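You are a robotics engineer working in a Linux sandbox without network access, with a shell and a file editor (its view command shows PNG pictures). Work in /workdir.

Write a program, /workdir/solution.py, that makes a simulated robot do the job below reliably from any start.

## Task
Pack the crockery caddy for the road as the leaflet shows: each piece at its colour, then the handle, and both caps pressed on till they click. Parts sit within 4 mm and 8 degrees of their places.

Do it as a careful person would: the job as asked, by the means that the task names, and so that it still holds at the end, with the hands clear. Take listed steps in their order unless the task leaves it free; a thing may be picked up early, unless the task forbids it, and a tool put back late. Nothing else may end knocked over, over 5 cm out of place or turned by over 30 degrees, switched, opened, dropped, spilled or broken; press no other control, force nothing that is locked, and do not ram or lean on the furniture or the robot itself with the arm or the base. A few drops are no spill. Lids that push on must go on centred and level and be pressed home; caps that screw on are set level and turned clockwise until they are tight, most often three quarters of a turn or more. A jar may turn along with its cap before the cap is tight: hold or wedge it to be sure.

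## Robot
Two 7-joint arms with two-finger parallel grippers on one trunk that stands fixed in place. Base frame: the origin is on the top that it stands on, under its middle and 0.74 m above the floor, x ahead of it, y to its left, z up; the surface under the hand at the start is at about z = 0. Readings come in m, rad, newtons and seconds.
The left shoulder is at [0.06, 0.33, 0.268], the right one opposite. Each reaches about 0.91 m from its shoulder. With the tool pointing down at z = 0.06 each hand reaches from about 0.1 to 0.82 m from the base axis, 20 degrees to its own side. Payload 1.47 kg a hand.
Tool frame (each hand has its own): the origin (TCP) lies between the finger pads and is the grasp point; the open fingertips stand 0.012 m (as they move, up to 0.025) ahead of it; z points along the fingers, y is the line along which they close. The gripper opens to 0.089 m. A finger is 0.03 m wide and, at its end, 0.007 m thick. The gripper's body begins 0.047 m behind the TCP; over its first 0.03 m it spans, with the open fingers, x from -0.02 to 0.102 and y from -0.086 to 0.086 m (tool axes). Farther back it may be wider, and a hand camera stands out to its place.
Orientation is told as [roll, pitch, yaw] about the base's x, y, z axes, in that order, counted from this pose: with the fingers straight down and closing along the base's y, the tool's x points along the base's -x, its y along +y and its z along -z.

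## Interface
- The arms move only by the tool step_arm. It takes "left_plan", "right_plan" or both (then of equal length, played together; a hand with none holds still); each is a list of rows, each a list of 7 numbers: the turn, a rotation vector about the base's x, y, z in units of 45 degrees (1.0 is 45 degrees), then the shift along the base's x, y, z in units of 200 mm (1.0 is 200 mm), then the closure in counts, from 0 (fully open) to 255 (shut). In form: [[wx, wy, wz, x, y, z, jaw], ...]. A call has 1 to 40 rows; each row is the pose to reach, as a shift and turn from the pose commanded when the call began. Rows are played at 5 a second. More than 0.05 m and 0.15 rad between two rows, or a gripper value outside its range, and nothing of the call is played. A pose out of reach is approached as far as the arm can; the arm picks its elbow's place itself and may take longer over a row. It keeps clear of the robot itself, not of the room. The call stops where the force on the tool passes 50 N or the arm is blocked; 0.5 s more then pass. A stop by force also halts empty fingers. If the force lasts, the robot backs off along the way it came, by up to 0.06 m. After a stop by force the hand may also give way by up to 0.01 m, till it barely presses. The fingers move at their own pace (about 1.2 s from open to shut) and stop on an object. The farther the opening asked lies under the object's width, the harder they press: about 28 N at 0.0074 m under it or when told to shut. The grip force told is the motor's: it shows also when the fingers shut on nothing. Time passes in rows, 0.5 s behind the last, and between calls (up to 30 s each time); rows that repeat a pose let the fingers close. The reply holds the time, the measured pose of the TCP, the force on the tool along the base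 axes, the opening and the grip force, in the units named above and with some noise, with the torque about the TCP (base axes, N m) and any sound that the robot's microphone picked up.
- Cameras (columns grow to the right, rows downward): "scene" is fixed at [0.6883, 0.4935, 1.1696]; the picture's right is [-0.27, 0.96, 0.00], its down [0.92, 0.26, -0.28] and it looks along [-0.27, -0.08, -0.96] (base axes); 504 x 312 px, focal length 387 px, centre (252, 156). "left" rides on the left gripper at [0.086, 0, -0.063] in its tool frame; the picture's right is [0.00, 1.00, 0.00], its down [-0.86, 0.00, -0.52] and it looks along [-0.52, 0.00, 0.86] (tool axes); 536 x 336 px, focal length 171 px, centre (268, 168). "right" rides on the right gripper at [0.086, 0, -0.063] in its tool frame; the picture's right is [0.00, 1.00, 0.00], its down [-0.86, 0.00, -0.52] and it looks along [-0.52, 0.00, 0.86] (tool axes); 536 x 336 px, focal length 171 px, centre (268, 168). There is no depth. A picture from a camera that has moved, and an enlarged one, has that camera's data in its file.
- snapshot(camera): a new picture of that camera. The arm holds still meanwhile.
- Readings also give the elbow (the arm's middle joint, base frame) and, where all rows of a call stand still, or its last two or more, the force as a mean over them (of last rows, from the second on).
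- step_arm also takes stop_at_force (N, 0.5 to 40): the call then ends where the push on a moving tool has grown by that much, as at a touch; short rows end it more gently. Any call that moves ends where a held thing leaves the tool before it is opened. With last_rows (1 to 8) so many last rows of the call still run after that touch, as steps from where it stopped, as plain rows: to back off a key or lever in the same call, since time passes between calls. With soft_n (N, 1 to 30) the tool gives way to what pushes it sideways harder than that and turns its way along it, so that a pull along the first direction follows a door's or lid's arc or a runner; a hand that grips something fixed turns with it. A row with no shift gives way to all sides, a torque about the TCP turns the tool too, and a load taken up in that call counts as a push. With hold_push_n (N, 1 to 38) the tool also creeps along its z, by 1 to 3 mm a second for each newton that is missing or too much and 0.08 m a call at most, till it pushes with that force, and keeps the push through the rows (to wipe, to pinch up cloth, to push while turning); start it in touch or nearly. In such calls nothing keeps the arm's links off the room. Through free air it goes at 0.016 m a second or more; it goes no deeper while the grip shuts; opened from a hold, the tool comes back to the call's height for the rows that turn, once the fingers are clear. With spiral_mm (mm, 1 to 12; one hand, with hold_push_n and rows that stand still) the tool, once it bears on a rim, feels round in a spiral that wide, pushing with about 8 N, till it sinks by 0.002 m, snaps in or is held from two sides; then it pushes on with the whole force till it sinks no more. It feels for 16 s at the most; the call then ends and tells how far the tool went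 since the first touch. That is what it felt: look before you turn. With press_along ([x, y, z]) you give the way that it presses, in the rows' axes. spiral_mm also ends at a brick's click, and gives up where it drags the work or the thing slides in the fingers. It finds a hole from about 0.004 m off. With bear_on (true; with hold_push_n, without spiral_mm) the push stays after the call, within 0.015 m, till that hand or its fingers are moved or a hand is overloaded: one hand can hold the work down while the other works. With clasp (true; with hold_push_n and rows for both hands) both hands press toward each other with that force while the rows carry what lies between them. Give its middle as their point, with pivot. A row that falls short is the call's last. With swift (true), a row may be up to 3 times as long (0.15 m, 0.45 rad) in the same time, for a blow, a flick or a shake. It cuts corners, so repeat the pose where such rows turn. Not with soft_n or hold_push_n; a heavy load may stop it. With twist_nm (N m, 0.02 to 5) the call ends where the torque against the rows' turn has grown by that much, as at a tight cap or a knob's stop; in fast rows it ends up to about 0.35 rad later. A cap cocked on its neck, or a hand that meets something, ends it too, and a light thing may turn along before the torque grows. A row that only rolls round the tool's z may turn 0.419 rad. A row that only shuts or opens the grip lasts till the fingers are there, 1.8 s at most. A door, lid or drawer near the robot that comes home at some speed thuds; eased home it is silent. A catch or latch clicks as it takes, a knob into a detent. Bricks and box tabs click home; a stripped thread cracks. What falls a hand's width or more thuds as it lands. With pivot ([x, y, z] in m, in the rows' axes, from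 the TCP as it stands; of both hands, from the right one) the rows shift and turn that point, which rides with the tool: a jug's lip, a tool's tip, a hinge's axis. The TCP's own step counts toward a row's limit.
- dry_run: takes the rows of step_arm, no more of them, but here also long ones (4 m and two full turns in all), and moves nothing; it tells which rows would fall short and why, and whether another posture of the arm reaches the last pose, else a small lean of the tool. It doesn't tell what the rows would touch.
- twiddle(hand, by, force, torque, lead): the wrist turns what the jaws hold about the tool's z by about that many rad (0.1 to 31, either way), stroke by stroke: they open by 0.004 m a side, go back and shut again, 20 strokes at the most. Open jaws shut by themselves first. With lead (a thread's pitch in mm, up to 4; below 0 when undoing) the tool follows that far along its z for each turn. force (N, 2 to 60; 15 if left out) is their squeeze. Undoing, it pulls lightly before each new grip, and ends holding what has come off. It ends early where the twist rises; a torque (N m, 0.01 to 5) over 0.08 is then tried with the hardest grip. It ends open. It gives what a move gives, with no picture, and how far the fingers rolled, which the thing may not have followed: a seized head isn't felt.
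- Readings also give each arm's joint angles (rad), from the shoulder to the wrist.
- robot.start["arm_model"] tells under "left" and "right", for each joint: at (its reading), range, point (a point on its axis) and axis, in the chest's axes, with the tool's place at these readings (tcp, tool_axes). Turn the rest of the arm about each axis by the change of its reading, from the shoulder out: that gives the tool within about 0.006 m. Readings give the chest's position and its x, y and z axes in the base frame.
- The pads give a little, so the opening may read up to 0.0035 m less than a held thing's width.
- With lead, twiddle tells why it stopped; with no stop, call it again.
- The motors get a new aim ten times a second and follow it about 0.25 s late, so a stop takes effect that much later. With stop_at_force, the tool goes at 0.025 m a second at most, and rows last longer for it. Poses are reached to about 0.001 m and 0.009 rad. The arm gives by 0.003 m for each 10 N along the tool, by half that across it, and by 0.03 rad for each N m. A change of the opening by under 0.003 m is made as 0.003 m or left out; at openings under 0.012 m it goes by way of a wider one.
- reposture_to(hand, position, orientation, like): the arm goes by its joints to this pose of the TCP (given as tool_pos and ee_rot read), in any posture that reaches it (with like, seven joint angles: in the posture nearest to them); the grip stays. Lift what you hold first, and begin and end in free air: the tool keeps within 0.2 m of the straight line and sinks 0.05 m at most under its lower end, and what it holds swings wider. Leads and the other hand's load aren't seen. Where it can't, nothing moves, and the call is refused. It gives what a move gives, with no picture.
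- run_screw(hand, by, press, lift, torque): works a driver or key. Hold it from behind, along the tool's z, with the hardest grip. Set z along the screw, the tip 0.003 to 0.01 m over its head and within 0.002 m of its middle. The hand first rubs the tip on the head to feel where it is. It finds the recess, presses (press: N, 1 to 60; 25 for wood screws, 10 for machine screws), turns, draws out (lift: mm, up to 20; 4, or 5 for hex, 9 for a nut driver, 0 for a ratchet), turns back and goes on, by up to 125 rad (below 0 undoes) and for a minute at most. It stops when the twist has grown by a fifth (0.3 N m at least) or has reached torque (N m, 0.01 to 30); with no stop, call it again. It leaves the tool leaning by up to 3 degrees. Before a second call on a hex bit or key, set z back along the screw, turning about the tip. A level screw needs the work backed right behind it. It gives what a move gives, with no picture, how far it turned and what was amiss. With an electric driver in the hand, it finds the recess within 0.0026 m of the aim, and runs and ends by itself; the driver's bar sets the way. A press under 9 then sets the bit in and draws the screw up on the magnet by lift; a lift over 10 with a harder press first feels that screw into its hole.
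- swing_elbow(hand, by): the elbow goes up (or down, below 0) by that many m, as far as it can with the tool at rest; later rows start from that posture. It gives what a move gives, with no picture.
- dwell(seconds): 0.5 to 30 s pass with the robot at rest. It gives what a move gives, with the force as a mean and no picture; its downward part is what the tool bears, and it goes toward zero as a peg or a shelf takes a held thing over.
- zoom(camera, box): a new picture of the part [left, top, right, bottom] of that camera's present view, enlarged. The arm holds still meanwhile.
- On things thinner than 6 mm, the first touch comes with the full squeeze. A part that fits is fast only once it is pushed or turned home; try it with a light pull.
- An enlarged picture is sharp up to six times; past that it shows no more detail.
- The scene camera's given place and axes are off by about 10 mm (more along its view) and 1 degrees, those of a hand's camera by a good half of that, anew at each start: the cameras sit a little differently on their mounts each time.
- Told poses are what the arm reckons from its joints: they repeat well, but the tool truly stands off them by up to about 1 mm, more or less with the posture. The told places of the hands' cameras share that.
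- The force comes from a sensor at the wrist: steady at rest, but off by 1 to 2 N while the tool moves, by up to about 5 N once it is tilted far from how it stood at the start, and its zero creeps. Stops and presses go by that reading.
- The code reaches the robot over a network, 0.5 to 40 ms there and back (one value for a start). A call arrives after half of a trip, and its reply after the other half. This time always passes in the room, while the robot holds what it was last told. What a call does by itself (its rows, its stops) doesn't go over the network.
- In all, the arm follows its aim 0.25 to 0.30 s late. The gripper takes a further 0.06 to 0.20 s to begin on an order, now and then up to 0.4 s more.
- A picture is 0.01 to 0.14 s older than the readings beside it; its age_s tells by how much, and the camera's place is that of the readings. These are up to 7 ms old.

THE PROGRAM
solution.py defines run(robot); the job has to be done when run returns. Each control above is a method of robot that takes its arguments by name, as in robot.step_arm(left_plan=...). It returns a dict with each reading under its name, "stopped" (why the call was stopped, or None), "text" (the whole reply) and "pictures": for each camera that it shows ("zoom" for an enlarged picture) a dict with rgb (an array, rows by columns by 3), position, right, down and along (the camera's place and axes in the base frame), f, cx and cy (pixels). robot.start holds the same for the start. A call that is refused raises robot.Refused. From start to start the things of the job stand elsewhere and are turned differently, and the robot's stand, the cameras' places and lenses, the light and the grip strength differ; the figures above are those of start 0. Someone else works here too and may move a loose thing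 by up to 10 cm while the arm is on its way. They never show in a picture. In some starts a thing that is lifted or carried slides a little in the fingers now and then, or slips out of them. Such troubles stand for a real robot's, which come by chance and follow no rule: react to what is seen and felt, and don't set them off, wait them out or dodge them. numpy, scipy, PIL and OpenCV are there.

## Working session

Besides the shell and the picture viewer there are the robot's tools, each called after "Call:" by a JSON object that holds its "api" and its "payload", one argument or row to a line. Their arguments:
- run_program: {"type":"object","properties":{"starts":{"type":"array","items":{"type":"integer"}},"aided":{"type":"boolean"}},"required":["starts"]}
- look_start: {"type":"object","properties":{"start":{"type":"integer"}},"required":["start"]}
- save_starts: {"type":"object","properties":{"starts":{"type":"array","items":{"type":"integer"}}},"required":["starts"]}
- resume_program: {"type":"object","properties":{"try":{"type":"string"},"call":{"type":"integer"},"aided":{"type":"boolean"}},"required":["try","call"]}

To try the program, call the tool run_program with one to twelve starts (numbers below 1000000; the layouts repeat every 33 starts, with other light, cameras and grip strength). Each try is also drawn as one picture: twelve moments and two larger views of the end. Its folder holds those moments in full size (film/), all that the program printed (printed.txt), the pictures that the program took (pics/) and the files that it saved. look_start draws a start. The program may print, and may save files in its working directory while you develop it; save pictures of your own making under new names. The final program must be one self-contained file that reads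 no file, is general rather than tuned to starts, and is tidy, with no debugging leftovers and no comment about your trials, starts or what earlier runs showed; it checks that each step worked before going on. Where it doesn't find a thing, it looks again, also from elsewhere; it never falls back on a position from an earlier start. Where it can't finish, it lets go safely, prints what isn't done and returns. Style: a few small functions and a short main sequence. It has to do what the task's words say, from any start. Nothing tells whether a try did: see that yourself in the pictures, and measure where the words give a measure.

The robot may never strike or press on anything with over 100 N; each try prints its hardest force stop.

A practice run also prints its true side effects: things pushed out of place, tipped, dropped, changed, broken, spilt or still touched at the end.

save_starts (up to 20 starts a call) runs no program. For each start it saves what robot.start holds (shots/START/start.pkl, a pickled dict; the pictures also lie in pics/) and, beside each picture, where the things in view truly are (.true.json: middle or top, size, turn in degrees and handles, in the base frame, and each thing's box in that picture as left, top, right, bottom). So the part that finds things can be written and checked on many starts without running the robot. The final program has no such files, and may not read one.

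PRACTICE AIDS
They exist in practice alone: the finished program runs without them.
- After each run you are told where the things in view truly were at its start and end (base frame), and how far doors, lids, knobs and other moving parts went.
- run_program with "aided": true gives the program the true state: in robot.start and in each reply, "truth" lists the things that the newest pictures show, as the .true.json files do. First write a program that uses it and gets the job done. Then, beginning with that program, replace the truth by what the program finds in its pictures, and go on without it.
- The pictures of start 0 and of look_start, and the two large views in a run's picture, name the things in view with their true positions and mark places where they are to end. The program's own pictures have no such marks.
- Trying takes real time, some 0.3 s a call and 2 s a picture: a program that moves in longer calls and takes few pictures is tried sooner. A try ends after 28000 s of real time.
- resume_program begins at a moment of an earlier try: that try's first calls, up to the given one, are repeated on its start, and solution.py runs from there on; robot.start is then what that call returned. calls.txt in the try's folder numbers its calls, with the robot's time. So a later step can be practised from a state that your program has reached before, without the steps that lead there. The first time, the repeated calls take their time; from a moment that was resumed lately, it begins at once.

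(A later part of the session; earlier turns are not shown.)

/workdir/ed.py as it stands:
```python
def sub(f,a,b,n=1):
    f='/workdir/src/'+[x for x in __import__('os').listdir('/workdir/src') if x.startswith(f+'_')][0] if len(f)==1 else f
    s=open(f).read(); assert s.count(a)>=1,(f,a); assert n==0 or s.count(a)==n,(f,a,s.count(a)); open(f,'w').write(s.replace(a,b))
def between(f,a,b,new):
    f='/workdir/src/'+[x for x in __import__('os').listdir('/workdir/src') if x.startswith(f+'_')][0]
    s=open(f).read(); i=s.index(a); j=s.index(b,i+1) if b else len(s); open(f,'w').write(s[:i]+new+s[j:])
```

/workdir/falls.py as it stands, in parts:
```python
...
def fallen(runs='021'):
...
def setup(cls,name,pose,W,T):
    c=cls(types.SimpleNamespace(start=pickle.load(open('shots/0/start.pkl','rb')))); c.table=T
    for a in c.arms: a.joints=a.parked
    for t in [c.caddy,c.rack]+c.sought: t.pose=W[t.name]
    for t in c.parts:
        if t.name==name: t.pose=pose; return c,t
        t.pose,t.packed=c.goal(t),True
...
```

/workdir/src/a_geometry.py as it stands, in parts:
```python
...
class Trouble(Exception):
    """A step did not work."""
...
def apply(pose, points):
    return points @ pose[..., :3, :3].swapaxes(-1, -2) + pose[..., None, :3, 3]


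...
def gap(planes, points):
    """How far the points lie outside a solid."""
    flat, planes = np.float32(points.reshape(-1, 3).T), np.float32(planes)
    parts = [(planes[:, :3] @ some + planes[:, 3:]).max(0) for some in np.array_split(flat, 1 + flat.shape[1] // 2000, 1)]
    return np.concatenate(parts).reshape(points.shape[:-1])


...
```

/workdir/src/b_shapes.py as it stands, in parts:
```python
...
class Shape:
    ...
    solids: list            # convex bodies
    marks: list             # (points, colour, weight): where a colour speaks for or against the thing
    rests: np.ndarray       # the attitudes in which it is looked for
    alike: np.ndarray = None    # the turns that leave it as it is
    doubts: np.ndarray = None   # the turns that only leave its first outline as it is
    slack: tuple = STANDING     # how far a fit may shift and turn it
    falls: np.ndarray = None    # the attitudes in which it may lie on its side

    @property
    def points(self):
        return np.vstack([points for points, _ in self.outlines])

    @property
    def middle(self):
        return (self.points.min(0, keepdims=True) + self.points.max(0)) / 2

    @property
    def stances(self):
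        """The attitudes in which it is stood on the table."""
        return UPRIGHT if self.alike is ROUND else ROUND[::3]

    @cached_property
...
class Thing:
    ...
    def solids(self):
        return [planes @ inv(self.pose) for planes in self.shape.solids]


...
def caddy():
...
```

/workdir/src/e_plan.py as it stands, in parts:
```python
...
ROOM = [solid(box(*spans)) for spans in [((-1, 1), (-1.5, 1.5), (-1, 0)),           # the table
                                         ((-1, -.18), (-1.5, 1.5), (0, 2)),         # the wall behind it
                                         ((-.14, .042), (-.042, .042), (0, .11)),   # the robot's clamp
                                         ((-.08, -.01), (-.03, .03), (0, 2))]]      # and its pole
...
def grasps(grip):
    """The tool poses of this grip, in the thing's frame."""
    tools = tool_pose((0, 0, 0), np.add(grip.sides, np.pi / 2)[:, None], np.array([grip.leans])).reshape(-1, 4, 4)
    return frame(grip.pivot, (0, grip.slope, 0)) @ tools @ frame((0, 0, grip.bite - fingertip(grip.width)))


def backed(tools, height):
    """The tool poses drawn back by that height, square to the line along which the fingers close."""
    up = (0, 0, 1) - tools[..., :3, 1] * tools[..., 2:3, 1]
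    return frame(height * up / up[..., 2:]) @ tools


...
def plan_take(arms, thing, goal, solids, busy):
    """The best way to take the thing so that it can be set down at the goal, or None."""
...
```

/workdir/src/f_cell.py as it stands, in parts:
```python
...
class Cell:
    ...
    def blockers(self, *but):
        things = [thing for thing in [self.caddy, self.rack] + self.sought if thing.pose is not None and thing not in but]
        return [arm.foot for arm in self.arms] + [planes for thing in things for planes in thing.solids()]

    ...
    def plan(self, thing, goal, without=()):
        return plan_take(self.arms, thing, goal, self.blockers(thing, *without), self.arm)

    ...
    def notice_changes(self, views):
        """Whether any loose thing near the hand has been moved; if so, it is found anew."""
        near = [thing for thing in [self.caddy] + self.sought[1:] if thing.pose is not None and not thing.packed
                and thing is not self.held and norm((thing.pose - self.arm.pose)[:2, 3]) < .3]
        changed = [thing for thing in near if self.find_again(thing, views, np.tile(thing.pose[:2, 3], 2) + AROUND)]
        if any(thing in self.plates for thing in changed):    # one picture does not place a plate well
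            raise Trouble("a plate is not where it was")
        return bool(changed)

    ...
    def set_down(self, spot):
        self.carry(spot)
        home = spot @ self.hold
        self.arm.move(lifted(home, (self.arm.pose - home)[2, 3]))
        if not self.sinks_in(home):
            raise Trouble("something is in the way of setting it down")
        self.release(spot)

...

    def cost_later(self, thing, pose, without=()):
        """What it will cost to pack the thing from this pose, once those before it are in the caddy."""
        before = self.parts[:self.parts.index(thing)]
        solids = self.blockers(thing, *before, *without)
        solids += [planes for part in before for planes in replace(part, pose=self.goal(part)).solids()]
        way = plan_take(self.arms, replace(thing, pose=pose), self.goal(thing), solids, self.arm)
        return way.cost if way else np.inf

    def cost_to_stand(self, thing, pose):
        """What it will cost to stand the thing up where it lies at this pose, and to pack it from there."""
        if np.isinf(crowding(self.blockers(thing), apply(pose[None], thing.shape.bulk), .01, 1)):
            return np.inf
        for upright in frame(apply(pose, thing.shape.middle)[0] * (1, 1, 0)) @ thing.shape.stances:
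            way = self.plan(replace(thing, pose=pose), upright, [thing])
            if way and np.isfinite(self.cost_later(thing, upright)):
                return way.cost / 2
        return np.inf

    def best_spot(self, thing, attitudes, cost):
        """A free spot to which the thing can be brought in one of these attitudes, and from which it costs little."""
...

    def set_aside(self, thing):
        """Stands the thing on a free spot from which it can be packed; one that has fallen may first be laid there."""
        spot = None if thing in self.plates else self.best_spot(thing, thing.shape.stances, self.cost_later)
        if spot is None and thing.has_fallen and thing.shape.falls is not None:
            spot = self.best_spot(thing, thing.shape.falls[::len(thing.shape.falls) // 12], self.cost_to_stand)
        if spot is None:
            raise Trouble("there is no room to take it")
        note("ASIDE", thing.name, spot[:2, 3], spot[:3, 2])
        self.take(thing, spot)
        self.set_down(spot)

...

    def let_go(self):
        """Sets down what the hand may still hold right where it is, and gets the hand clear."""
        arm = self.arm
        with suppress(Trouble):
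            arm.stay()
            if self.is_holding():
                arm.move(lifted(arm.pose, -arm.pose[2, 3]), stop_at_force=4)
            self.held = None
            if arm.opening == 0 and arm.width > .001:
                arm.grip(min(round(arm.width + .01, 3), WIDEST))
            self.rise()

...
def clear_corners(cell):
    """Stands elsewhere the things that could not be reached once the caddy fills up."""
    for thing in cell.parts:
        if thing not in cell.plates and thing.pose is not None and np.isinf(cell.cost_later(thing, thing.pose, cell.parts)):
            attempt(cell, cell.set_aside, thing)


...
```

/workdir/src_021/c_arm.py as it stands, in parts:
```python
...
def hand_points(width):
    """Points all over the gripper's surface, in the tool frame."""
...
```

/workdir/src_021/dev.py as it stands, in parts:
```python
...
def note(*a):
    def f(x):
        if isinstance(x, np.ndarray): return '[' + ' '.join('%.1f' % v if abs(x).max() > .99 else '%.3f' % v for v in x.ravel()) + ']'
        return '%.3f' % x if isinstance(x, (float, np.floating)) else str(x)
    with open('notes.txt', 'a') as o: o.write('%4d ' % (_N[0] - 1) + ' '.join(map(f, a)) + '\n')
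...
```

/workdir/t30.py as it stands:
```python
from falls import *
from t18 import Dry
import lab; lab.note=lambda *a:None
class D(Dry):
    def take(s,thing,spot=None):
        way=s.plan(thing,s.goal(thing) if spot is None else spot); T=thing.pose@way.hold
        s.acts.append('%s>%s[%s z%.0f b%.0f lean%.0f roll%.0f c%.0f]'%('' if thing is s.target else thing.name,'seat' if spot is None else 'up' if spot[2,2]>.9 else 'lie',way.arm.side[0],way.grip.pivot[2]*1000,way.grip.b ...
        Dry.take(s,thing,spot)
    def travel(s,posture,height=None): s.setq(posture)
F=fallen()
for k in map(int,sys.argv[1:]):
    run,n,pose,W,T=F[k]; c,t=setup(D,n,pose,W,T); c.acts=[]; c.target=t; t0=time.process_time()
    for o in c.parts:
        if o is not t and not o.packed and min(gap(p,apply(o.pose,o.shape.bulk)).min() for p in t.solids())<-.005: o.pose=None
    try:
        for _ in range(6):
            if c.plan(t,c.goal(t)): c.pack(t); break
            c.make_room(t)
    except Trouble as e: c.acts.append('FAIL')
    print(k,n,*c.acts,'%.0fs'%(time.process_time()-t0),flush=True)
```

```bash
cd /workdir; export OMP_NUM_THREADS=1; (timeout 560 python t30.py $(seq 0 2 33) > v/l1.txt 2>&1 &) ; timeout 560 python t30.py $(seq 1 2 33) > v/l2.txt 2>&1; while pgrep -f t30.py >/dev/null; do sleep 2; done; cat v/l1.txt v/l2.txt | sort -n
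```

```text
0 blue cup green spoon>up[l z122 b7 lean0 roll0 c0] >lie[l z75 b5 lean3 roll15 c12] >up[l z75 b12 lean-18 roll15 c7] >seat[l z78 b20 lean-19 roll0 c9] 42s
1 green cup >lie[l z15 b12 lean-3 roll-0 c11] >seat[l z45 b12 lean-18 roll15 c19] 15s
2 yellow egg cup >seat[l z32 b12 lean52 roll-0 c5] 1s
3 red spoon handle>up[l z44 b18 lean0 roll0 c0] >seat[l z60 b-7 lean41 roll-0 c12] 3s
4 yellow spoon FAIL 14s
5 green spoon >lie[l z60 b4 lean-0 roll0 c13] >up[l z60 b-1 lean-21 roll0 c6] >seat[l z122 b7 lean-10 roll0 c2] 23s
6 blue cup >seat[l z75 b12 lean18 roll15 c11] 2s
7 salt pot >seat[l z47 b5 lean-21 roll0 c10] 2s
8 yellow egg cup >seat[l z32 b5 lean41 roll-0 c6] 2s
9 red spoon >up[l z35 b-1 lean-31 roll15 c19] >seat[l z122 b7 lean0 roll0 c2] 5s
10 red cup >seat[l z75 b12 lean-29 roll0 c6] 2s
11 blue cup >seat[l z75 b5 lean27 roll15 c19] 3s
12 green cup >seat[l z75 b12 lean38 roll-0 c4] 1s
13 red spoon >seat[l z60 b-1 lean-12 roll0 c13] 2s
14 blue cup >seat[l z75 b12 lean-38 roll0 c4] 1s
15 red spoon >lie[l z60 b4 lean-0 roll0 c12] >seat[l z60 b-4 lean-32 roll0 c11] 24s
16 green cup FAIL 197s
17 yellow egg cup blue egg cup>up[l z32 b16 lean-10 roll0 c2] >seat[l z32 b5 lean-11 roll15 c15] 5s
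18 yellow spoon >up[l z60 b-4 lean32 roll-0 c7] >seat[l z122 b7 lean-10 roll0 c2] 4s
19 green spoon >up[l z60 b-7 lean41 roll-0 c10] >seat[l z122 b7 lean-10 roll0 c3] 2s
20 blue spoon FAIL 1s
21 red cup >seat[l z75 b5 lean-6 roll-24 c18] 4s
22 blue cup >lie[l z45 b12 lean-3 roll-0 c9] >up[l z75 b12 lean-18 roll15 c9] >seat[l z78 b20 lean39 roll0 c5] 12s
23 green cup >lie[l z45 b12 lean3 roll-15 c10] >seat[l z75 b12 lean29 roll-0 c4] 8s
24 yellow egg cup >lie[r z32 b5 lean46 roll0 c10] >seat[r z32 b5 lean-32 roll0 c10] 12s
25 green spoon >up[l z35 b-1 lean-21 roll0 c16] >seat[l z122 b7 lean-19 roll0 c3] 2s
26 blue spoon >lie[l z60 b-1 lean21 roll-0 c7] >up[l z60 b-7 lean41 roll-0 c12] >seat[l z122 b7 lean-10 roll0 c2] 26s
27 yellow spoon >lie[l z35 b4 lean0 roll-0 c22] >up[l z60 b-7 lean41 roll-0 c12] >seat[l z122 b7 lean-10 roll0 c2] 15s
28 salt pot >lie[l z47 b12 lean0 roll-0 c3] >seat[l z47 b5 lean-21 roll0 c10] 7s
29 red cup >seat[l z75 b12 lean17 roll0 c2] 4s
30 yellow egg cup FAIL 8s
31 green egg cup >seat[l z32 b5 lean-11 roll10 c11] 3s
32 red spoon FAIL 6s
33 green spoon FAIL 16s
```

```bash
cd /workdir; export OMP_NUM_THREADS=1; cat > t31.py <<'E'
from falls import *
F=fallen()
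for k in map(int,sys.argv[1:]):
    run,n,pose,W,T=F[k]; c,t=setup(Cell,n,pose,W,T); print(k,n,pose[:3,3],pose[:3,2],'rack',W['plate rack'][:2,3],yaw(W['plate rack']))
    w=c.plan(t,t.pose); print('  takeable',w and w.cost)
    named=[(o.name+str(i),p) for o in [c.caddy,c.rack]+c.sought if o is not t for i,p in enumerate(o.solids())]+[('table',ROOM[0])]
    for g in t.rescues+list(t.grips):
        tools=(pose@t.shape.alike@grasps(g)[:,None]).reshape(-1,4,4); tools=tools[(tools[:,2,2]<-.3)&(abs(tools[:,2,1])<.55)]
        if not len(tools): continue
        R=np.array([np.min([gap(p,apply(backed(tools,r),hand_points(wd))).min(1) for r,wd in[(0,g.opening),(.05,g.opening),(0,g.width)]],0) for _,p in named])
        j=R.min(0).argmax(); o=np.argsort(R[:,j])[:2]
        print('  z%.0f b%.0f'%(g.pivot[2]*1000,g.bite*1000),'lean %.0f roll %.0f'%tuple(np.degrees(np.arcsin(tools[j,2,:2]))),[(named[i][0],round(float(R[i,j])*1000,1)) for i in o])
E
python t31.py 4 16 20 30 32 33
```

```text
4 yellow spoon [0.297 0.475 0.033] [-0.149   0.9229 -0.355 ] rack [0.2546 0.0149] 100.46955762762991
  takeable 27.24286670968726
  z60 b-1 lean 41 roll 14 [('blue spoon1', -3.4), ('green spoon1', -3.1)]
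  z60 b-4 lean 51 roll 14 [('green spoon1', -3.7), ('green spoon0', -3.0)]
  z60 b-7 lean 62 roll -0 [('green spoon0', -3.9), ('green spoon1', -3.7)]
  z60 b4 lean -21 roll -14 [('green spoon1', -3.5), ('table', -2.0)]
  z35 b-1 lean 42 roll -0 [('green spoon1', -3.2), ('green spoon0', -2.9)]
  z35 b-4 lean 47 roll 28 [('blue spoon1', -3.0), ('blue spoon0', -2.2)]
  z35 b-7 lean 53 roll 28 [('blue spoon0', -3.2), ('blue spoon1', -0.3)]
  z35 b4 lean 21 roll -28 [('table', 2.7), ('green spoon1', 3.0)]
  z66 b12 lean 62 roll -0 [('table', -9.3), ('green spoon0', -4.9)]
16 green cup [0.285 0.438 0.03 ] [ 0.4061 -0.5991  0.6901] rack [ 0.1697 -0.0095] 107.9496431613884
  takeable 27.802866600283647
  z75 b12 lean 10 roll 31 [('caddy1', 3.2), ('blue plate0', 3.4)]
  z45 b12 lean 10 roll 31 [('green plate0', -1.0), ('caddy6', 0.4)]
  z15 b12 lean 37 roll -0 [('blue plate1', -5.5), ('caddy14', -5.3)]
  z75 b5 lean 19 roll 31 [('caddy1', 7.2), ('red spoon1', 9.6)]
  z45 b5 lean 10 roll 31 [('green plate0', -0.5), ('red spoon1', 2.4)]
  z15 b5 lean 37 roll -0 [('blue plate1', -5.5), ('caddy14', -5.1)]
  z78 b20 lean 2 roll 31 [('yellow plate0', 0.4), ('green plate0', 0.9)]
  z82 b18 lean 6 roll -31 [('blue plate0', -0.9), ('caddy1', 2.0)]
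  z82 b13 lean 10 roll 31 [('caddy1', 1.4), ('blue plate0', 3.4)]
20 blue spoon [0.396 0.418 0.021] [-0.2299  0.9676 -0.104 ] rack [ 0.1697 -0.0095] 107.9496431613884
  takeable None
  z60 b-1 lean -27 roll 0 [('right cap0', 0.2), ('table', 8.8)]
  z60 b-4 lean -36 roll 15 [('right cap0', -0.5), ('table', 3.8)]
  z60 b-7 lean 40 roll -30 [('table', -0.8), ('right cap0', 0.3)]
  z60 b4 lean -6 roll 0 [('right cap0', -0.0), ('caddy0', 3.4)]
  z35 b-1 lean -24 roll -30 [('green egg cup0', -3.5), ('spoon stand0', -2.1)]
  z35 b-4 lean -36 roll -15 [('green egg cup0', -3.8), ('caddy0', 2.2)]
  z35 b-7 lean 45 roll 15 [('spoon stand0', -1.3), ('green egg cup0', -0.4)]
  z35 b4 lean -6 roll -30 [('green egg cup0', -9.1), ('caddy0', -3.5)]
  z66 b12 lean -38 roll 0 [('right cap0', -6.4), ('table', -4.5)]
30 yellow egg cup [0.371 0.022 0.016] [-0.9569 -0.236   0.169 ] rack [ 0.2487 -0.0456] 97.58201908456672
  takeable None
  z32 b12 lean -10 roll -15 [('plate rack0', -4.9), ('table', 0.3)]
  z32 b5 lean 60 roll 15 [('table', -1.5), ('plate rack0', -1.0)]
  z32 b16 lean 30 roll 15 [('plate rack0', -11.9), ('table', -6.5)]
  z32 b10 lean 26 roll 30 [('yellow cup0', -11.4), ('plate rack0', -10.2)]
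32 red spoon [0.473 0.266 0.006] [-0.156  -0.9878  0.    ] rack [ 0.2487 -0.0456] 97.58201908456672
  takeable None
  z60 b-1 lean 20 roll 15 [('caddy0', -3.8), ('table', -3.5)]
  z60 b-4 lean 30 roll 15 [('caddy0', -3.5), ('table', -3.4)]
  z60 b-7 lean 40 roll 15 [('caddy0', -3.9), ('table', -3.6)]
  z60 b4 lean -0 roll -15 [('table', -3.0), ('caddy0', -2.5)]
  z35 b-1 lean 20 roll 15 [('caddy0', -3.8), ('table', -3.5)]
  z35 b-4 lean 32 roll -0 [('handle1', -5.1), ('caddy0', -1.6)]
  z35 b-7 lean 41 roll -0 [('handle1', -5.2), ('caddy0', -1.4)]
  z35 b4 lean -0 roll -15 [('caddy11', -4.6), ('table', -3.0)]
  z66 b12 lean 32 roll -0 [('table', -12.1), ('handle1', -5.8)]
33 green spoon [0.303 0.497 0.005] [ 0.7021 -0.7121  0.    ] rack [ 0.2487 -0.0456] 97.58201908456672
  takeable None
  z60 b-1 lean 21 roll -0 [('table', 0.5), ('green cup0', 9.3)]
  z60 b-4 lean 32 roll -0 [('table', 0.6), ('green egg cup0', 4.6)]
  z60 b-7 lean 41 roll -0 [('green egg cup0', -1.9), ('blue egg cup0', -1.4)]
  z60 b4 lean -0 roll 0 [('table', 1.0), ('green cup0', 9.4)]
  z35 b-1 lean 21 roll -0 [('table', 0.5), ('green cup0', 9.3)]
  z35 b-4 lean 32 roll -0 [('table', 0.6), ('green cup0', 9.3)]
  z35 b-7 lean 41 roll -0 [('table', 0.4), ('green egg cup0', 3.9)]
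  z35 b4 lean -0 roll 0 [('table', 1.0), ('green cup0', 13.0)]
  z66 b12 lean -32 roll 0 [('table', -13.1), ('blue egg cup0', -8.4)]
```

```bash
cd /workdir; export OMP_NUM_THREADS=1; python - <<'E'
from ed import *
between('f','    def cost_later','    def cost_to_stand','''    def cost_later(self, thing, pose):
        """What it will cost to pack the thing from this pose, once those before it are in the caddy."""
        before = self.parts[:self.parts.index(thing)]
        packed = [planes for part in before for planes in replace(part, pose=self.goal(part)).solids()]
        for gone, extra in [(before, 0), (self.parts, 20)]:     # other things may have to be moved as well
            way = plan_take(self.arms, replace(thing, pose=pose), self.goal(thing), self.blockers(thing, *gone) + packed, self.arm)
            if way:
                return way.cost + extra
        return np.inf

''')
between('f','    def set_aside','    def let_go','''    def set_aside(self, *things):
        """Stands the first of these that can be moved on a free spot; one that has fallen may have to be laid there."""
        for thing in [thing for thing in things if thing not in self.plates]:
            spot, falls = self.best_spot(thing, thing.shape.stances, self.cost_later), thing.shape.falls
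            if spot is None and thing.has_fallen and falls is not None:
                spot = self.best_spot(thing, falls[::len(falls) // 12], self.cost_to_stand)
            if spot is not None:
                note("ASIDE", thing.name, spot[:2, 3], spot[:3, 2])
                self.take(thing, spot)
                return self.set_down(spot)
        raise Trouble("there is no room to take it")

    def make_room(self, thing):
        """Sets aside a loose thing that is in the way of this one, or this one; itself first if it has fallen."""
        goal = thing.pose if thing.has_fallen else self.goal(thing)
        others = [other for other in self.parts if other is not thing and not other.packed and other.pose is not None]
        others.sort(key=lambda other: min(norm((other.middle - end)[:2]) for end in (thing.middle, goal[:3, 3])))
        in_way = [other for k, other in enumerate(others[:4]) if self.plan(thing, goal, others[:k + 1])][:1]
        self.set_aside(*([thing] + in_way if thing.has_fallen else in_way + [thing]))

''')
sub('f','np.isinf(cell.cost_later(thing, thing.pose, cell.parts))','np.isinf(cell.cost_later(thing, thing.pose))')
sub('b','''    @property
    def has_fallen''','''    @property
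    def middle(self):
        return apply(self.pose, self.shape.middle)[0]

    @property
    def has_fallen''')
# fallen things are not looked for again from one picture
sub('f','''if thing.pose is not None and not thing.packed
                and thing is not self.held and norm''','''if thing.pose is not None and not thing.packed
                and not thing.has_fallen and thing is not self.held and norm''')
E
sed -i 's/        if t.name==name: t.pose=pose; return c,t/        if t.name==name: t.pose=lifted(pose,max(0,-apply(pose,t.shape.points)[:,2].min())); return c,t/' falls.py
(timeout 560 python t30.py 4 16 33 > v/l1.txt 2>&1 &) ; timeout 560 python t30.py 20 30 32 0 > v/l2.txt 2>&1; while pgrep -f t30.py >/dev/null; do sleep 2; done; cat v/l1.txt v/l2.txt | sort -n
```

```text
0 blue cup green spoon>up[l z122 b7 lean0 roll0 c0] >lie[l z75 b5 lean3 roll15 c12] >up[l z75 b12 lean-18 roll15 c7] >seat[l z78 b20 lean-19 roll0 c9] 60s
4 yellow spoon green spoon>up[l z122 b7 lean0 roll0 c0] >up[l z66 b12 lean62 roll-0 c25] >seat[l z122 b7 lean0 roll0 c3] 27s
16 green cup >up[l z75 b5 lean15 roll21 c18] red spoon>up[l z122 b7 lean10 roll0 c3] >seat[l z78 b20 lean-29 roll0 c3] 46s
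20 blue spoon FAIL 8s
30 yellow egg cup FAIL 8s
32 red spoon FAIL 6s
33 green spoon >lie[l z60 b-1 lean21 roll-0 c8] >up[l z60 b-7 lean41 roll-0 c12] >seat[l z122 b7 lean-10 roll0 c2] 28s
```

```bash
cd /workdir; ls; wc -l src/*.py; cat build.sh; cat src/a_geometry.py src/b_shapes.py
```

```text
ba.py
build.sh
caddy_fit.pkl
cal16.pkl
devlib.py
e1.py
e2.py
e3.py
ed.py
ev.py
falls.py
fit2.py
fit3.py
fit4.py
fit5.py
fit6.py
fit7.py
fit8.py
fit9.py
fit_caddy.py
holds.py
jolt.py
kin.py
kin_test.py
lab.py
logs.py
mkhold.py
mkresume.py
mont.py
ov.py
pick.py
pics
plates.py
pp.py
rect.py
rel.py
replay.py
runs
score.py
selfd.py
selfd2.py
selfd3.py
sh.py
shots
showlog.py
slides.py
slips.py
solution.py
src
src_010
src_011
src_012
src_013
src_017
src_018
src_019
src_020
src_021
start0
stats.py
t.py
t10.py
t11.py
t12.py
t13.py
t14.py
t15.py
t16.py
t17.py
t18.py
t19.py
t2.py
t20.py
t21.py
t22.py
t23.py
t24.py
t25.py
t26.py
t27.py
t28.py
t3.py
t30.py
t31.py
t3a.txt
t4.py
t5.py
t6.py
t7.py
t7a.txt
t8.py
t8a.txt
t9.py
tr.py
track.py
v
vis.py
worlds.py
  100 src/a_geometry.py
  219 src/b_shapes.py
  156 src/c_arm.py
  276 src/d_vision.py
   38 src/dev.py
  231 src/e_plan.py
  560 src/f_cell.py
   44 src/x_drop.py
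   18 src/x_survey.py
 1642 total
#!/bin/bash
cd /workdir
if [ "$1" = final ]; then cat src/[a-f]_*.py | grep -v '^ *note(' > solution.py; else cat src/[a-f]_*.py src/dev.py > solution.py; fi
python -c "import ast;ast.parse(open('solution.py').read())" && wc -l solution.py
"""Packs the crockery caddy: plates, cups, egg cups, spoons, salt pot, handle and two caps.

Things are found by fitting their outlines to the hand cameras' pictures. Grasps and paths are
chosen against a model of all that stands on the table. Lengths are in m, angles in rad, and a
pose is a 4 x 4 matrix in the base frame.
"""
from contextlib import suppress
from copy import copy
from dataclasses import dataclass, replace
from functools import cache, cached_property

import cv2
import numpy as np
from numpy.linalg import inv, norm
from scipy.ndimage import gaussian_filter, map_coordinates, maximum_filter1d
from scipy.sparse.csgraph import dijkstra
from scipy.spatial import ConvexHull, distance_matrix
from scipy.spatial.transform import Rotation


class Trouble(Exception):
    """A step did not work."""


# ---------------------------------------------------------------- geometry

def frame(at=(0, 0, 0), turn=(0, 0, 0)):
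    """The pose (or poses) with this origin and rotation vector."""
    at, turn = np.broadcast_arrays(np.array(at, float), np.array(turn, float))
    pose = np.tile(np.eye(4), at.shape[:-1] + (1, 1))
    pose[..., :3, :3] = Rotation.from_rotvec(turn.reshape(-1, 3).copy()).as_matrix().reshape(at.shape + (3,))
    pose[..., :3, 3] = at
    return pose


def spin(axis, angles):
    return frame(turn=np.multiply.outer(angles, np.eye(3)["xyz".index(axis)]))


def lifted(pose, height):
    return frame(np.multiply.outer(height, (0, 0, 1))) @ pose


def apply(pose, points):
    return points @ pose[..., :3, :3].swapaxes(-1, -2) + pose[..., None, :3, 3]


def offset(start, end):
    """The shift and the turn, along the base's axes, that lead from one pose to another."""
    turn = Rotation.from_matrix(end[..., :3, :3] @ start[..., :3, :3].swapaxes(-1, -2))
    return end[..., :3, 3] - start[..., :3, 3], turn.as_rotvec()


def moved(pose, shift, turn):
    result = frame(turn=turn) @ pose
    result[..., :3, 3] = pose[..., :3, 3] + shift
    return result


def box(xs, ys, zs):
    return np.stack(np.meshgrid(xs, ys, zs, indexing="ij"), -1).reshape(-1, 3).astype(float)


def lathe(*profile, at=(0, 0), n=60):
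    """Points on the circles (radius, height) round an upright axis."""
    a = np.arange(n) * 2 * np.pi / n
    return np.vstack([np.c_[at[0] + r * np.cos(a), at[1] + r * np.sin(a), np.full(n, z)] for r, z in profile])


def solid(points):
    """The convex hull of the points, as planes: its faces and bevels on its edges."""
    bevels = np.delete(box(*[(-1, 0, 1)] * 3), 13, 0)
    normals = np.r_[ConvexHull(points).equations[:, :3], bevels / norm(bevels, axis=1, keepdims=True)]
    normals = np.unique(normals.round(6), axis=0)
    return np.c_[normals, -(points @ normals.T).max(0)]


def column(radius, bottom, top, at=(0, 0)):
    return solid(lathe((radius * 1.02, bottom), (radius * 1.02, top), at=at, n=12))


def gap(planes, points):
    """How far the points lie outside a solid."""
    flat, planes = np.float32(points.reshape(-1, 3).T), np.float32(planes)
    parts = [(planes[:, :3] @ some + planes[:, 3:]).max(0) for some in np.array_split(flat, 1 + flat.shape[1] // 2000, 1)]
    return np.concatenate(parts).reshape(points.shape[:-1])


def hidden(solids, eye, points):
    """Which of the points lie behind one of the solids, seen from the eye."""
    result = np.zeros(len(points), bool)
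    rays = points - eye
    reach = 1 - .003 / norm(rays, axis=1)
    for planes in solids:
        rate = rays @ planes[:, :3].T + 1e-12
        cross = -(planes[:, :3] @ eye + planes[:, 3]) / rate
        enter = np.where(rate < 0, cross, 0).max(1)
        result |= enter < np.minimum(np.where(rate > 0, cross, 1).min(1), reach)
    return result


# ---------------------------------------------------------------- the things of the job

COLOURS = ("red", "yellow", "green", "blue")
LANES = {colour: (k - 1.5) * .036 for k, colour in enumerate(COLOURS)}
CUP_RINGS = dict(red=(-.049, -.125), blue=(-.049, .125), yellow=(.025, -.125), green=(.025, .125))
EGG_RINGS = dict(red=(.155, -.125), yellow=(.097, -.125), green=(.097, .125), blue=(.155, .125))
SALT_RING, POSTS = (.157, 0), ((-.012, -.084), (-.012, .084))
FLOOR, SHOULDER, PIN_TIP, CAP_TOP = .008, .182, .206, .0173
ROUND, YAWS = (spin("z", np.arange(n) * 2 * np.pi / n) for n in (24, 36))
UPRIGHT, LEANS, BOTH_SIDES = ROUND[:1], tuple(np.arange(-5, 6) * .17), (0, np.pi)
ALL_SIDES = tuple(np.arange(24) * np.pi / 12)
ANY_LEAN = tuple(np.outer((-1, 1), (.17, .5, .68, .85, 1.02, 1.2, 1.57, 1.9, 2.2, 2.5)).ravel())    # for a thing that has fallen
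STANDING = (.03, .03, 1e-5, 1e-5, 1e-5, .5)


@dataclass
class Shape:
    """How a kind of thing looks and what room it takes, in its own frame."""
    outlines: list          # (points, colour): convex features whose edges show in a picture
    solids: list            # convex bodies
    marks: list             # (points, colour, weight): where a colour speaks for or against the thing
    rests: np.ndarray       # the attitudes in which it is looked for
    alike: np.ndarray = None    # the turns that leave it as it is
    doubts: np.ndarray = None   # the turns that only leave its first outline as it is
    slack: tuple = STANDING     # how far a fit may shift and turn it
    falls: np.ndarray = None    # the attitudes in which it may lie on its side

    @property
    def points(self):
        return np.vstack([points for points, _ in self.outlines])

    @property
    def middle(self):
        return (self.points.min(0, keepdims=True) + self.points.max(0)) / 2

    @property
    def stances(self):
        """The attitudes in which it is stood on the table."""
        return UPRIGHT if self.alike is ROUND else ROUND[::3]

    @cached_property
    def bulk(self):
        """Points on the outlines and all through the solids."""
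        grid = box(*[np.linspace(a, b, int((b - a) / .015) + 2) for a, b in zip(self.points.min(0), self.points.max(0))])
        return np.r_[self.points[::3], grid[np.min([gap(planes, grid) for planes in self.solids], 0) < .002]]


@dataclass
class Grip:
    """How a kind of thing is taken: the fingers close along its x and may lean about the pivot."""
    pivot: tuple
    bite: float             # how far the fingertips go past the pivot
    width: float
    opening: float
    leans: tuple = LEANS
    sides: tuple = (0,)     # the turns about z from which the hand may come
    slope: float = 0        # of the faces that the fingers close on

    @property
    def loose(self):
        """The opening that lets it go."""
        return max(self.width + .007, .014)


@dataclass(eq=False)
class Thing:
    name: str
    shape: Shape
    grips: tuple = ()           # the ways to take it, the best first
    seat: np.ndarray = None     # its place, in the caddy's frame
    entry: float = 0            # how far above its place it first meets the caddy
    rescues: tuple = ()         # more ways to take it, should it have fallen
    pose: np.ndarray = None
    packed: bool = False
    troubles: int = 0

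    @property
    def points(self):
        return apply(self.pose, self.shape.points)

    @property
    def middle(self):
        return apply(self.pose, self.shape.middle)[0]

    @property
    def has_fallen(self):
        return self.pose[2, 2] < .98

    def solids(self):
        return [planes @ inv(self.pose) for planes in self.shape.solids]


def on_side(foot, belly, height):
    """The attitudes of a round thing that lies on its foot's edge and on its belly at that height."""
    slope = np.arctan2(belly - foot, height)
    return ROUND[::2] @ frame((-height / 2, 0, foot * np.cos(slope)), (0, np.pi / 2 - slope, 0))


def vessel(colour, *profile, rim=True):
    """A round thing with this outer profile, from the foot to the top."""
    foot, radius, height = profile[0][0], profile[1][0], profile[-1][1]
    outlines = [(lathe(*profile), colour)] + rim * [(lathe(profile[-1]), colour)]
    marks = [(lathe((.6 * foot, .3 * height), (.7 * radius, .9 * height), n=8), colour, 1),
             (lathe((foot + .01, 0), (radius + .008, height), n=8), colour, -1)]
    return Shape(outlines, [column(radius, 0, height)], marks, UPRIGHT, ROUND, falls=on_side(foot, *profile[1]) if rim else None)


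def on_edge(points):
    """Points laid out round z, stood up round x."""
    return points[:, (2, 1, 0)]


def plate(colour):
    rim, upper = on_edge(lathe((.085, .007), (.085, .004), n=120)), on_edge(lathe((.079, .005), n=24))
    upper = upper[upper[:, 2] > .03]
    solids = [solid(on_edge(lathe(*faces, n=16))) for faces in [((.086, .007), (.086, .004)), ((.069, .004), (.059, -.007))]]
    return Shape([(rim, colour)], solids, [(upper, colour, 1), (upper * (1, 1.2, 1.2), colour, -1)],
                 rests=lifted(YAWS[:18] @ spin("y", -.06), .089), alike=UPRIGHT,
                 slack=(.03, .03, .0002, 1e-5, .001, .5))


def spoon(colour):
    stem = vessel(colour, (.0057, 0), (.0057, .076), rim=False)
    bowl = on_edge(lathe(*[(k, .0034 - .0074 * (1 - k * k)) for k in (1, .8, .55, .2)], n=40))
    bowl = bowl * (1, .016, .0243) + (0, 0, .1215)
    marks = [(box([0], [0], np.linspace(.01, .07, 7)), colour, 1), (lathe((.014, .02), (.014, .06), n=8), colour, -1)]
    return Shape(stem.outlines + [(bowl, "any")],
                 [column(.006, 0, .1), solid(box((-.004, .004), (-.016, .016), (.097, .146)))],
                 marks, UPRIGHT, UPRIGHT, doubts=ROUND, slack=(.03, .03, .002, 1e-5, 1e-5, .5),
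                 falls=np.vstack([ROUND @ frame((-.073 * side, 0, .0057), (0, side * np.pi / 2, 0)) for side in (1, -1)]))


def salt_pot():
    lid = (.0171, .048), (.0171, .055), (.0132, .061)
    outlines = [(lathe(*profile), "any") for profile in (lid, lid[2:], ((.017, 0), lid[0]))]
    marks = [(lathe((.007, .061), n=6), "grey", 1), (lathe((.007, .015), (.007, .04), n=4), "grey", .5),
             (lathe((.03, .061), (.03, 0), n=8), "grey", -1.5)]
    return Shape(outlines, [column(.017, 0, .062)], marks, UPRIGHT, ROUND, falls=on_side(.017, .017, .055))


def handle():
    bar, arch = box((-.0129, .0129), (-.1, .1), (0, .012)), lathe((.0058, -.04), (.0058, .04))[:, (0, 2, 1)] + (0, 0, .044)
    holes = [(lathe((.0052, .012), at=(0, y)), "black") for y in (-.084, .084)]
    marks = [(box([0], np.linspace(-.04, .04, 7), [.044]), "black", 1), (box((-.014, .014), (-.03, .03), [.044]), "black", -1),
             (box((-.006, .006), (-.095, -.07, .07, .095), [.012]), "wood", 1)]
    return Shape([(bar, "wood"), (arch, "black")] + holes,
                 [solid(bar), solid(box((-.006, .006), (-.058, .058), (0, .05)))], marks, YAWS[:18], ROUND[::12])


def caddy():
    rings = ([(at, .0318, .0335, colour) for colour, at in CUP_RINGS.items()]
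             + [(at, .0206, .0175, colour) for colour, at in EGG_RINGS.items()] + [(SALT_RING, .0212, .022, "white")])
    outlines = [(lathe((r, FLOOR), (r, z), at=at), colour) for at, r, z, colour in rings]
    for colour, y in LANES.items():
        for xs, z in [((.1228, .1288), .0523), ((.0833, .086), .0582), ((-.086, -.0833), .0582)]:
            outlines.append((box(xs, (y - .011, y + .011), [z]), colour))
    solids = [solid(box(*spans)) for spans in [((-.087, .182), (-.165, .165), (0, FLOOR)),
                                               ((-.086, .086), (-.072, .072), (0, .058)),
                                               ((.086, .132), (-.072, .072), (0, .052))]]
    solids += [column(r - .002, 0, z - .001, at) for at, r, z, _ in rings]
    solids += [column(r, 0, z, at) for at in POSTS for r, z in [(.007, SHOULDER), (.0045, PIN_TIP)]]
    marks = [(lathe((r - .002, z), at=at, n=10), colour, 1) for at, r, z, colour in rings[:8]]
    marks.append((box(np.linspace(-.07, .16, 5), np.linspace(-.07, .07, 4), [.03]), "grey", 3))
    return Shape(outlines, solids, marks, YAWS)


def stand():
    body = box((-.022, .022), (-.072, .072), (0, .047))
    marks = [(box((-.015, .015), np.linspace(-.066, .066, 7), [.047]), "white", 1),
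             (box((-.035, .035), np.linspace(-.085, .085, 7), [.047]), "white", -1)]
    return Shape([(body, "any"), (body[1::2], "white")], [solid(body)], marks, YAWS[:18])


def leaflet():
    lean = spin("y", -np.pi / 6)
    face = apply(lean, box([0], (-.2126, .2126), (0, .33)))
    marks = [(apply(lean, box([0], np.linspace(-w, w, 9), zs)), "paper", weight)
             for w, zs, weight in [(.2, (.012, .16, .32), 1), (.24, (.345,), -.5)]]
    marks += [(apply(lean, box([0], (-.23, .23), np.linspace(.02, .3, 5))), "paper", -.5),
              (box([.015], np.linspace(-.2, .2, 9), [0]), "paper", -.5)]
    return Shape([(face, "any")], [solid(np.r_[face, face * (1, 1, 0)])], marks, YAWS[np.arange(-5, 6)])


RACK = Shape([], [solid(box((-.073, .073), (-.087, .087), (0, .056)))], [], UPRIGHT)


def steps():
    """The leaflet's steps in their order, each with the things that it packs."""
    def seat(x, y, z=FLOOR, yaw=0):
        return frame((x, y, z), (0, 0, yaw))

    def across(*waists):
        return [Grip((0, 0, z), bite, width, width + spare, ANY_LEAN) for bite, spare in [(.012, .02), (.005, .009)] for z, width in waists]

    by_rim = [Grip((.0052, 0, .0815), bite, .003, .02, LEANS[k:-k], BOTH_SIDES, .05) for bite, k in [(.008, 3), (.005, 1)]]
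    by_wall = [Grip((0, 0, z), bite, .06, .08) for z, bite in [(.078, .02), (.082, .018), (.082, .013)]]
    by_band = [Grip((0, 0, .032), bite, .042, .06) for bite in (.016, .01)]
    by_lid = [Grip((0, 0, .047), bite, .034, .054) for bite in (.018, .012, .006)]
    by_bowl = Grip((0, 0, .1215), .007, .007, .03, sides=BOTH_SIDES)
    by_stem = Grip((0, 0, .066), .012, .0114, .05, (-1.02, -.85, 1.02), ALL_SIDES)
    off_table = [Grip((0, 0, z), bite, .0114, .026, (lean, -lean), ALL_SIDES)
                 for z in (.06, .035) for bite, lean in [(-.001, 1.2), (-.004, 1.02), (-.007, .85), (.004, 1.57)]]

    # A plate stands on a facet of its rim, so that it does not roll.
    plates = [Thing(c + " plate", plate(c), by_rim, seat(0, y, FLOOR + .0843, np.pi / 2) @ spin("x", np.pi / 24), .052)
              for c, y in LANES.items()]
    cups = [Thing(c + " cup", vessel(c, (.0257, 0), (.0301, .085)), by_wall, seat(*at), .027,
                  across((.075, .06), (.045, .057), (.015, .054))) for c, at in CUP_RINGS.items()]
    egg_cups = [Thing(c + " egg cup", vessel(c, (.0158, 0), (.0211, .031), (.0211, .038)), by_band, seat(*at), .011,
                      across((.032, .042))) for c, at in EGG_RINGS.items()]
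    spoons = [Thing(c + " spoon", spoon(c), [by_bowl, by_stem], seat(.11, y, yaw=np.pi / 2), .046, off_table)
              for c, y in LANES.items()]
    salt = Thing("salt pot", salt_pot(), by_lid, seat(*SALT_RING), .016, across((.047, .034), (.02, .034)))
    top = Thing("handle", handle(), [Grip((0, 0, .044), .018, .0114, .035)], seat(POSTS[0][0], 0, SHOULDER), .025)
    caps = [Thing(side + " cap", vessel("black", (.0114, 0), (.0114, .015), (.0095, CAP_TOP), rim=False),
                  [Grip((0, 0, .011), .006, .0228, .042)], seat(*at, SHOULDER + .012), .013)
            for side, at in zip(("right", "left"), POSTS)]
    return [plates, cups, egg_cups, spoons, [salt], [top], caps]
```

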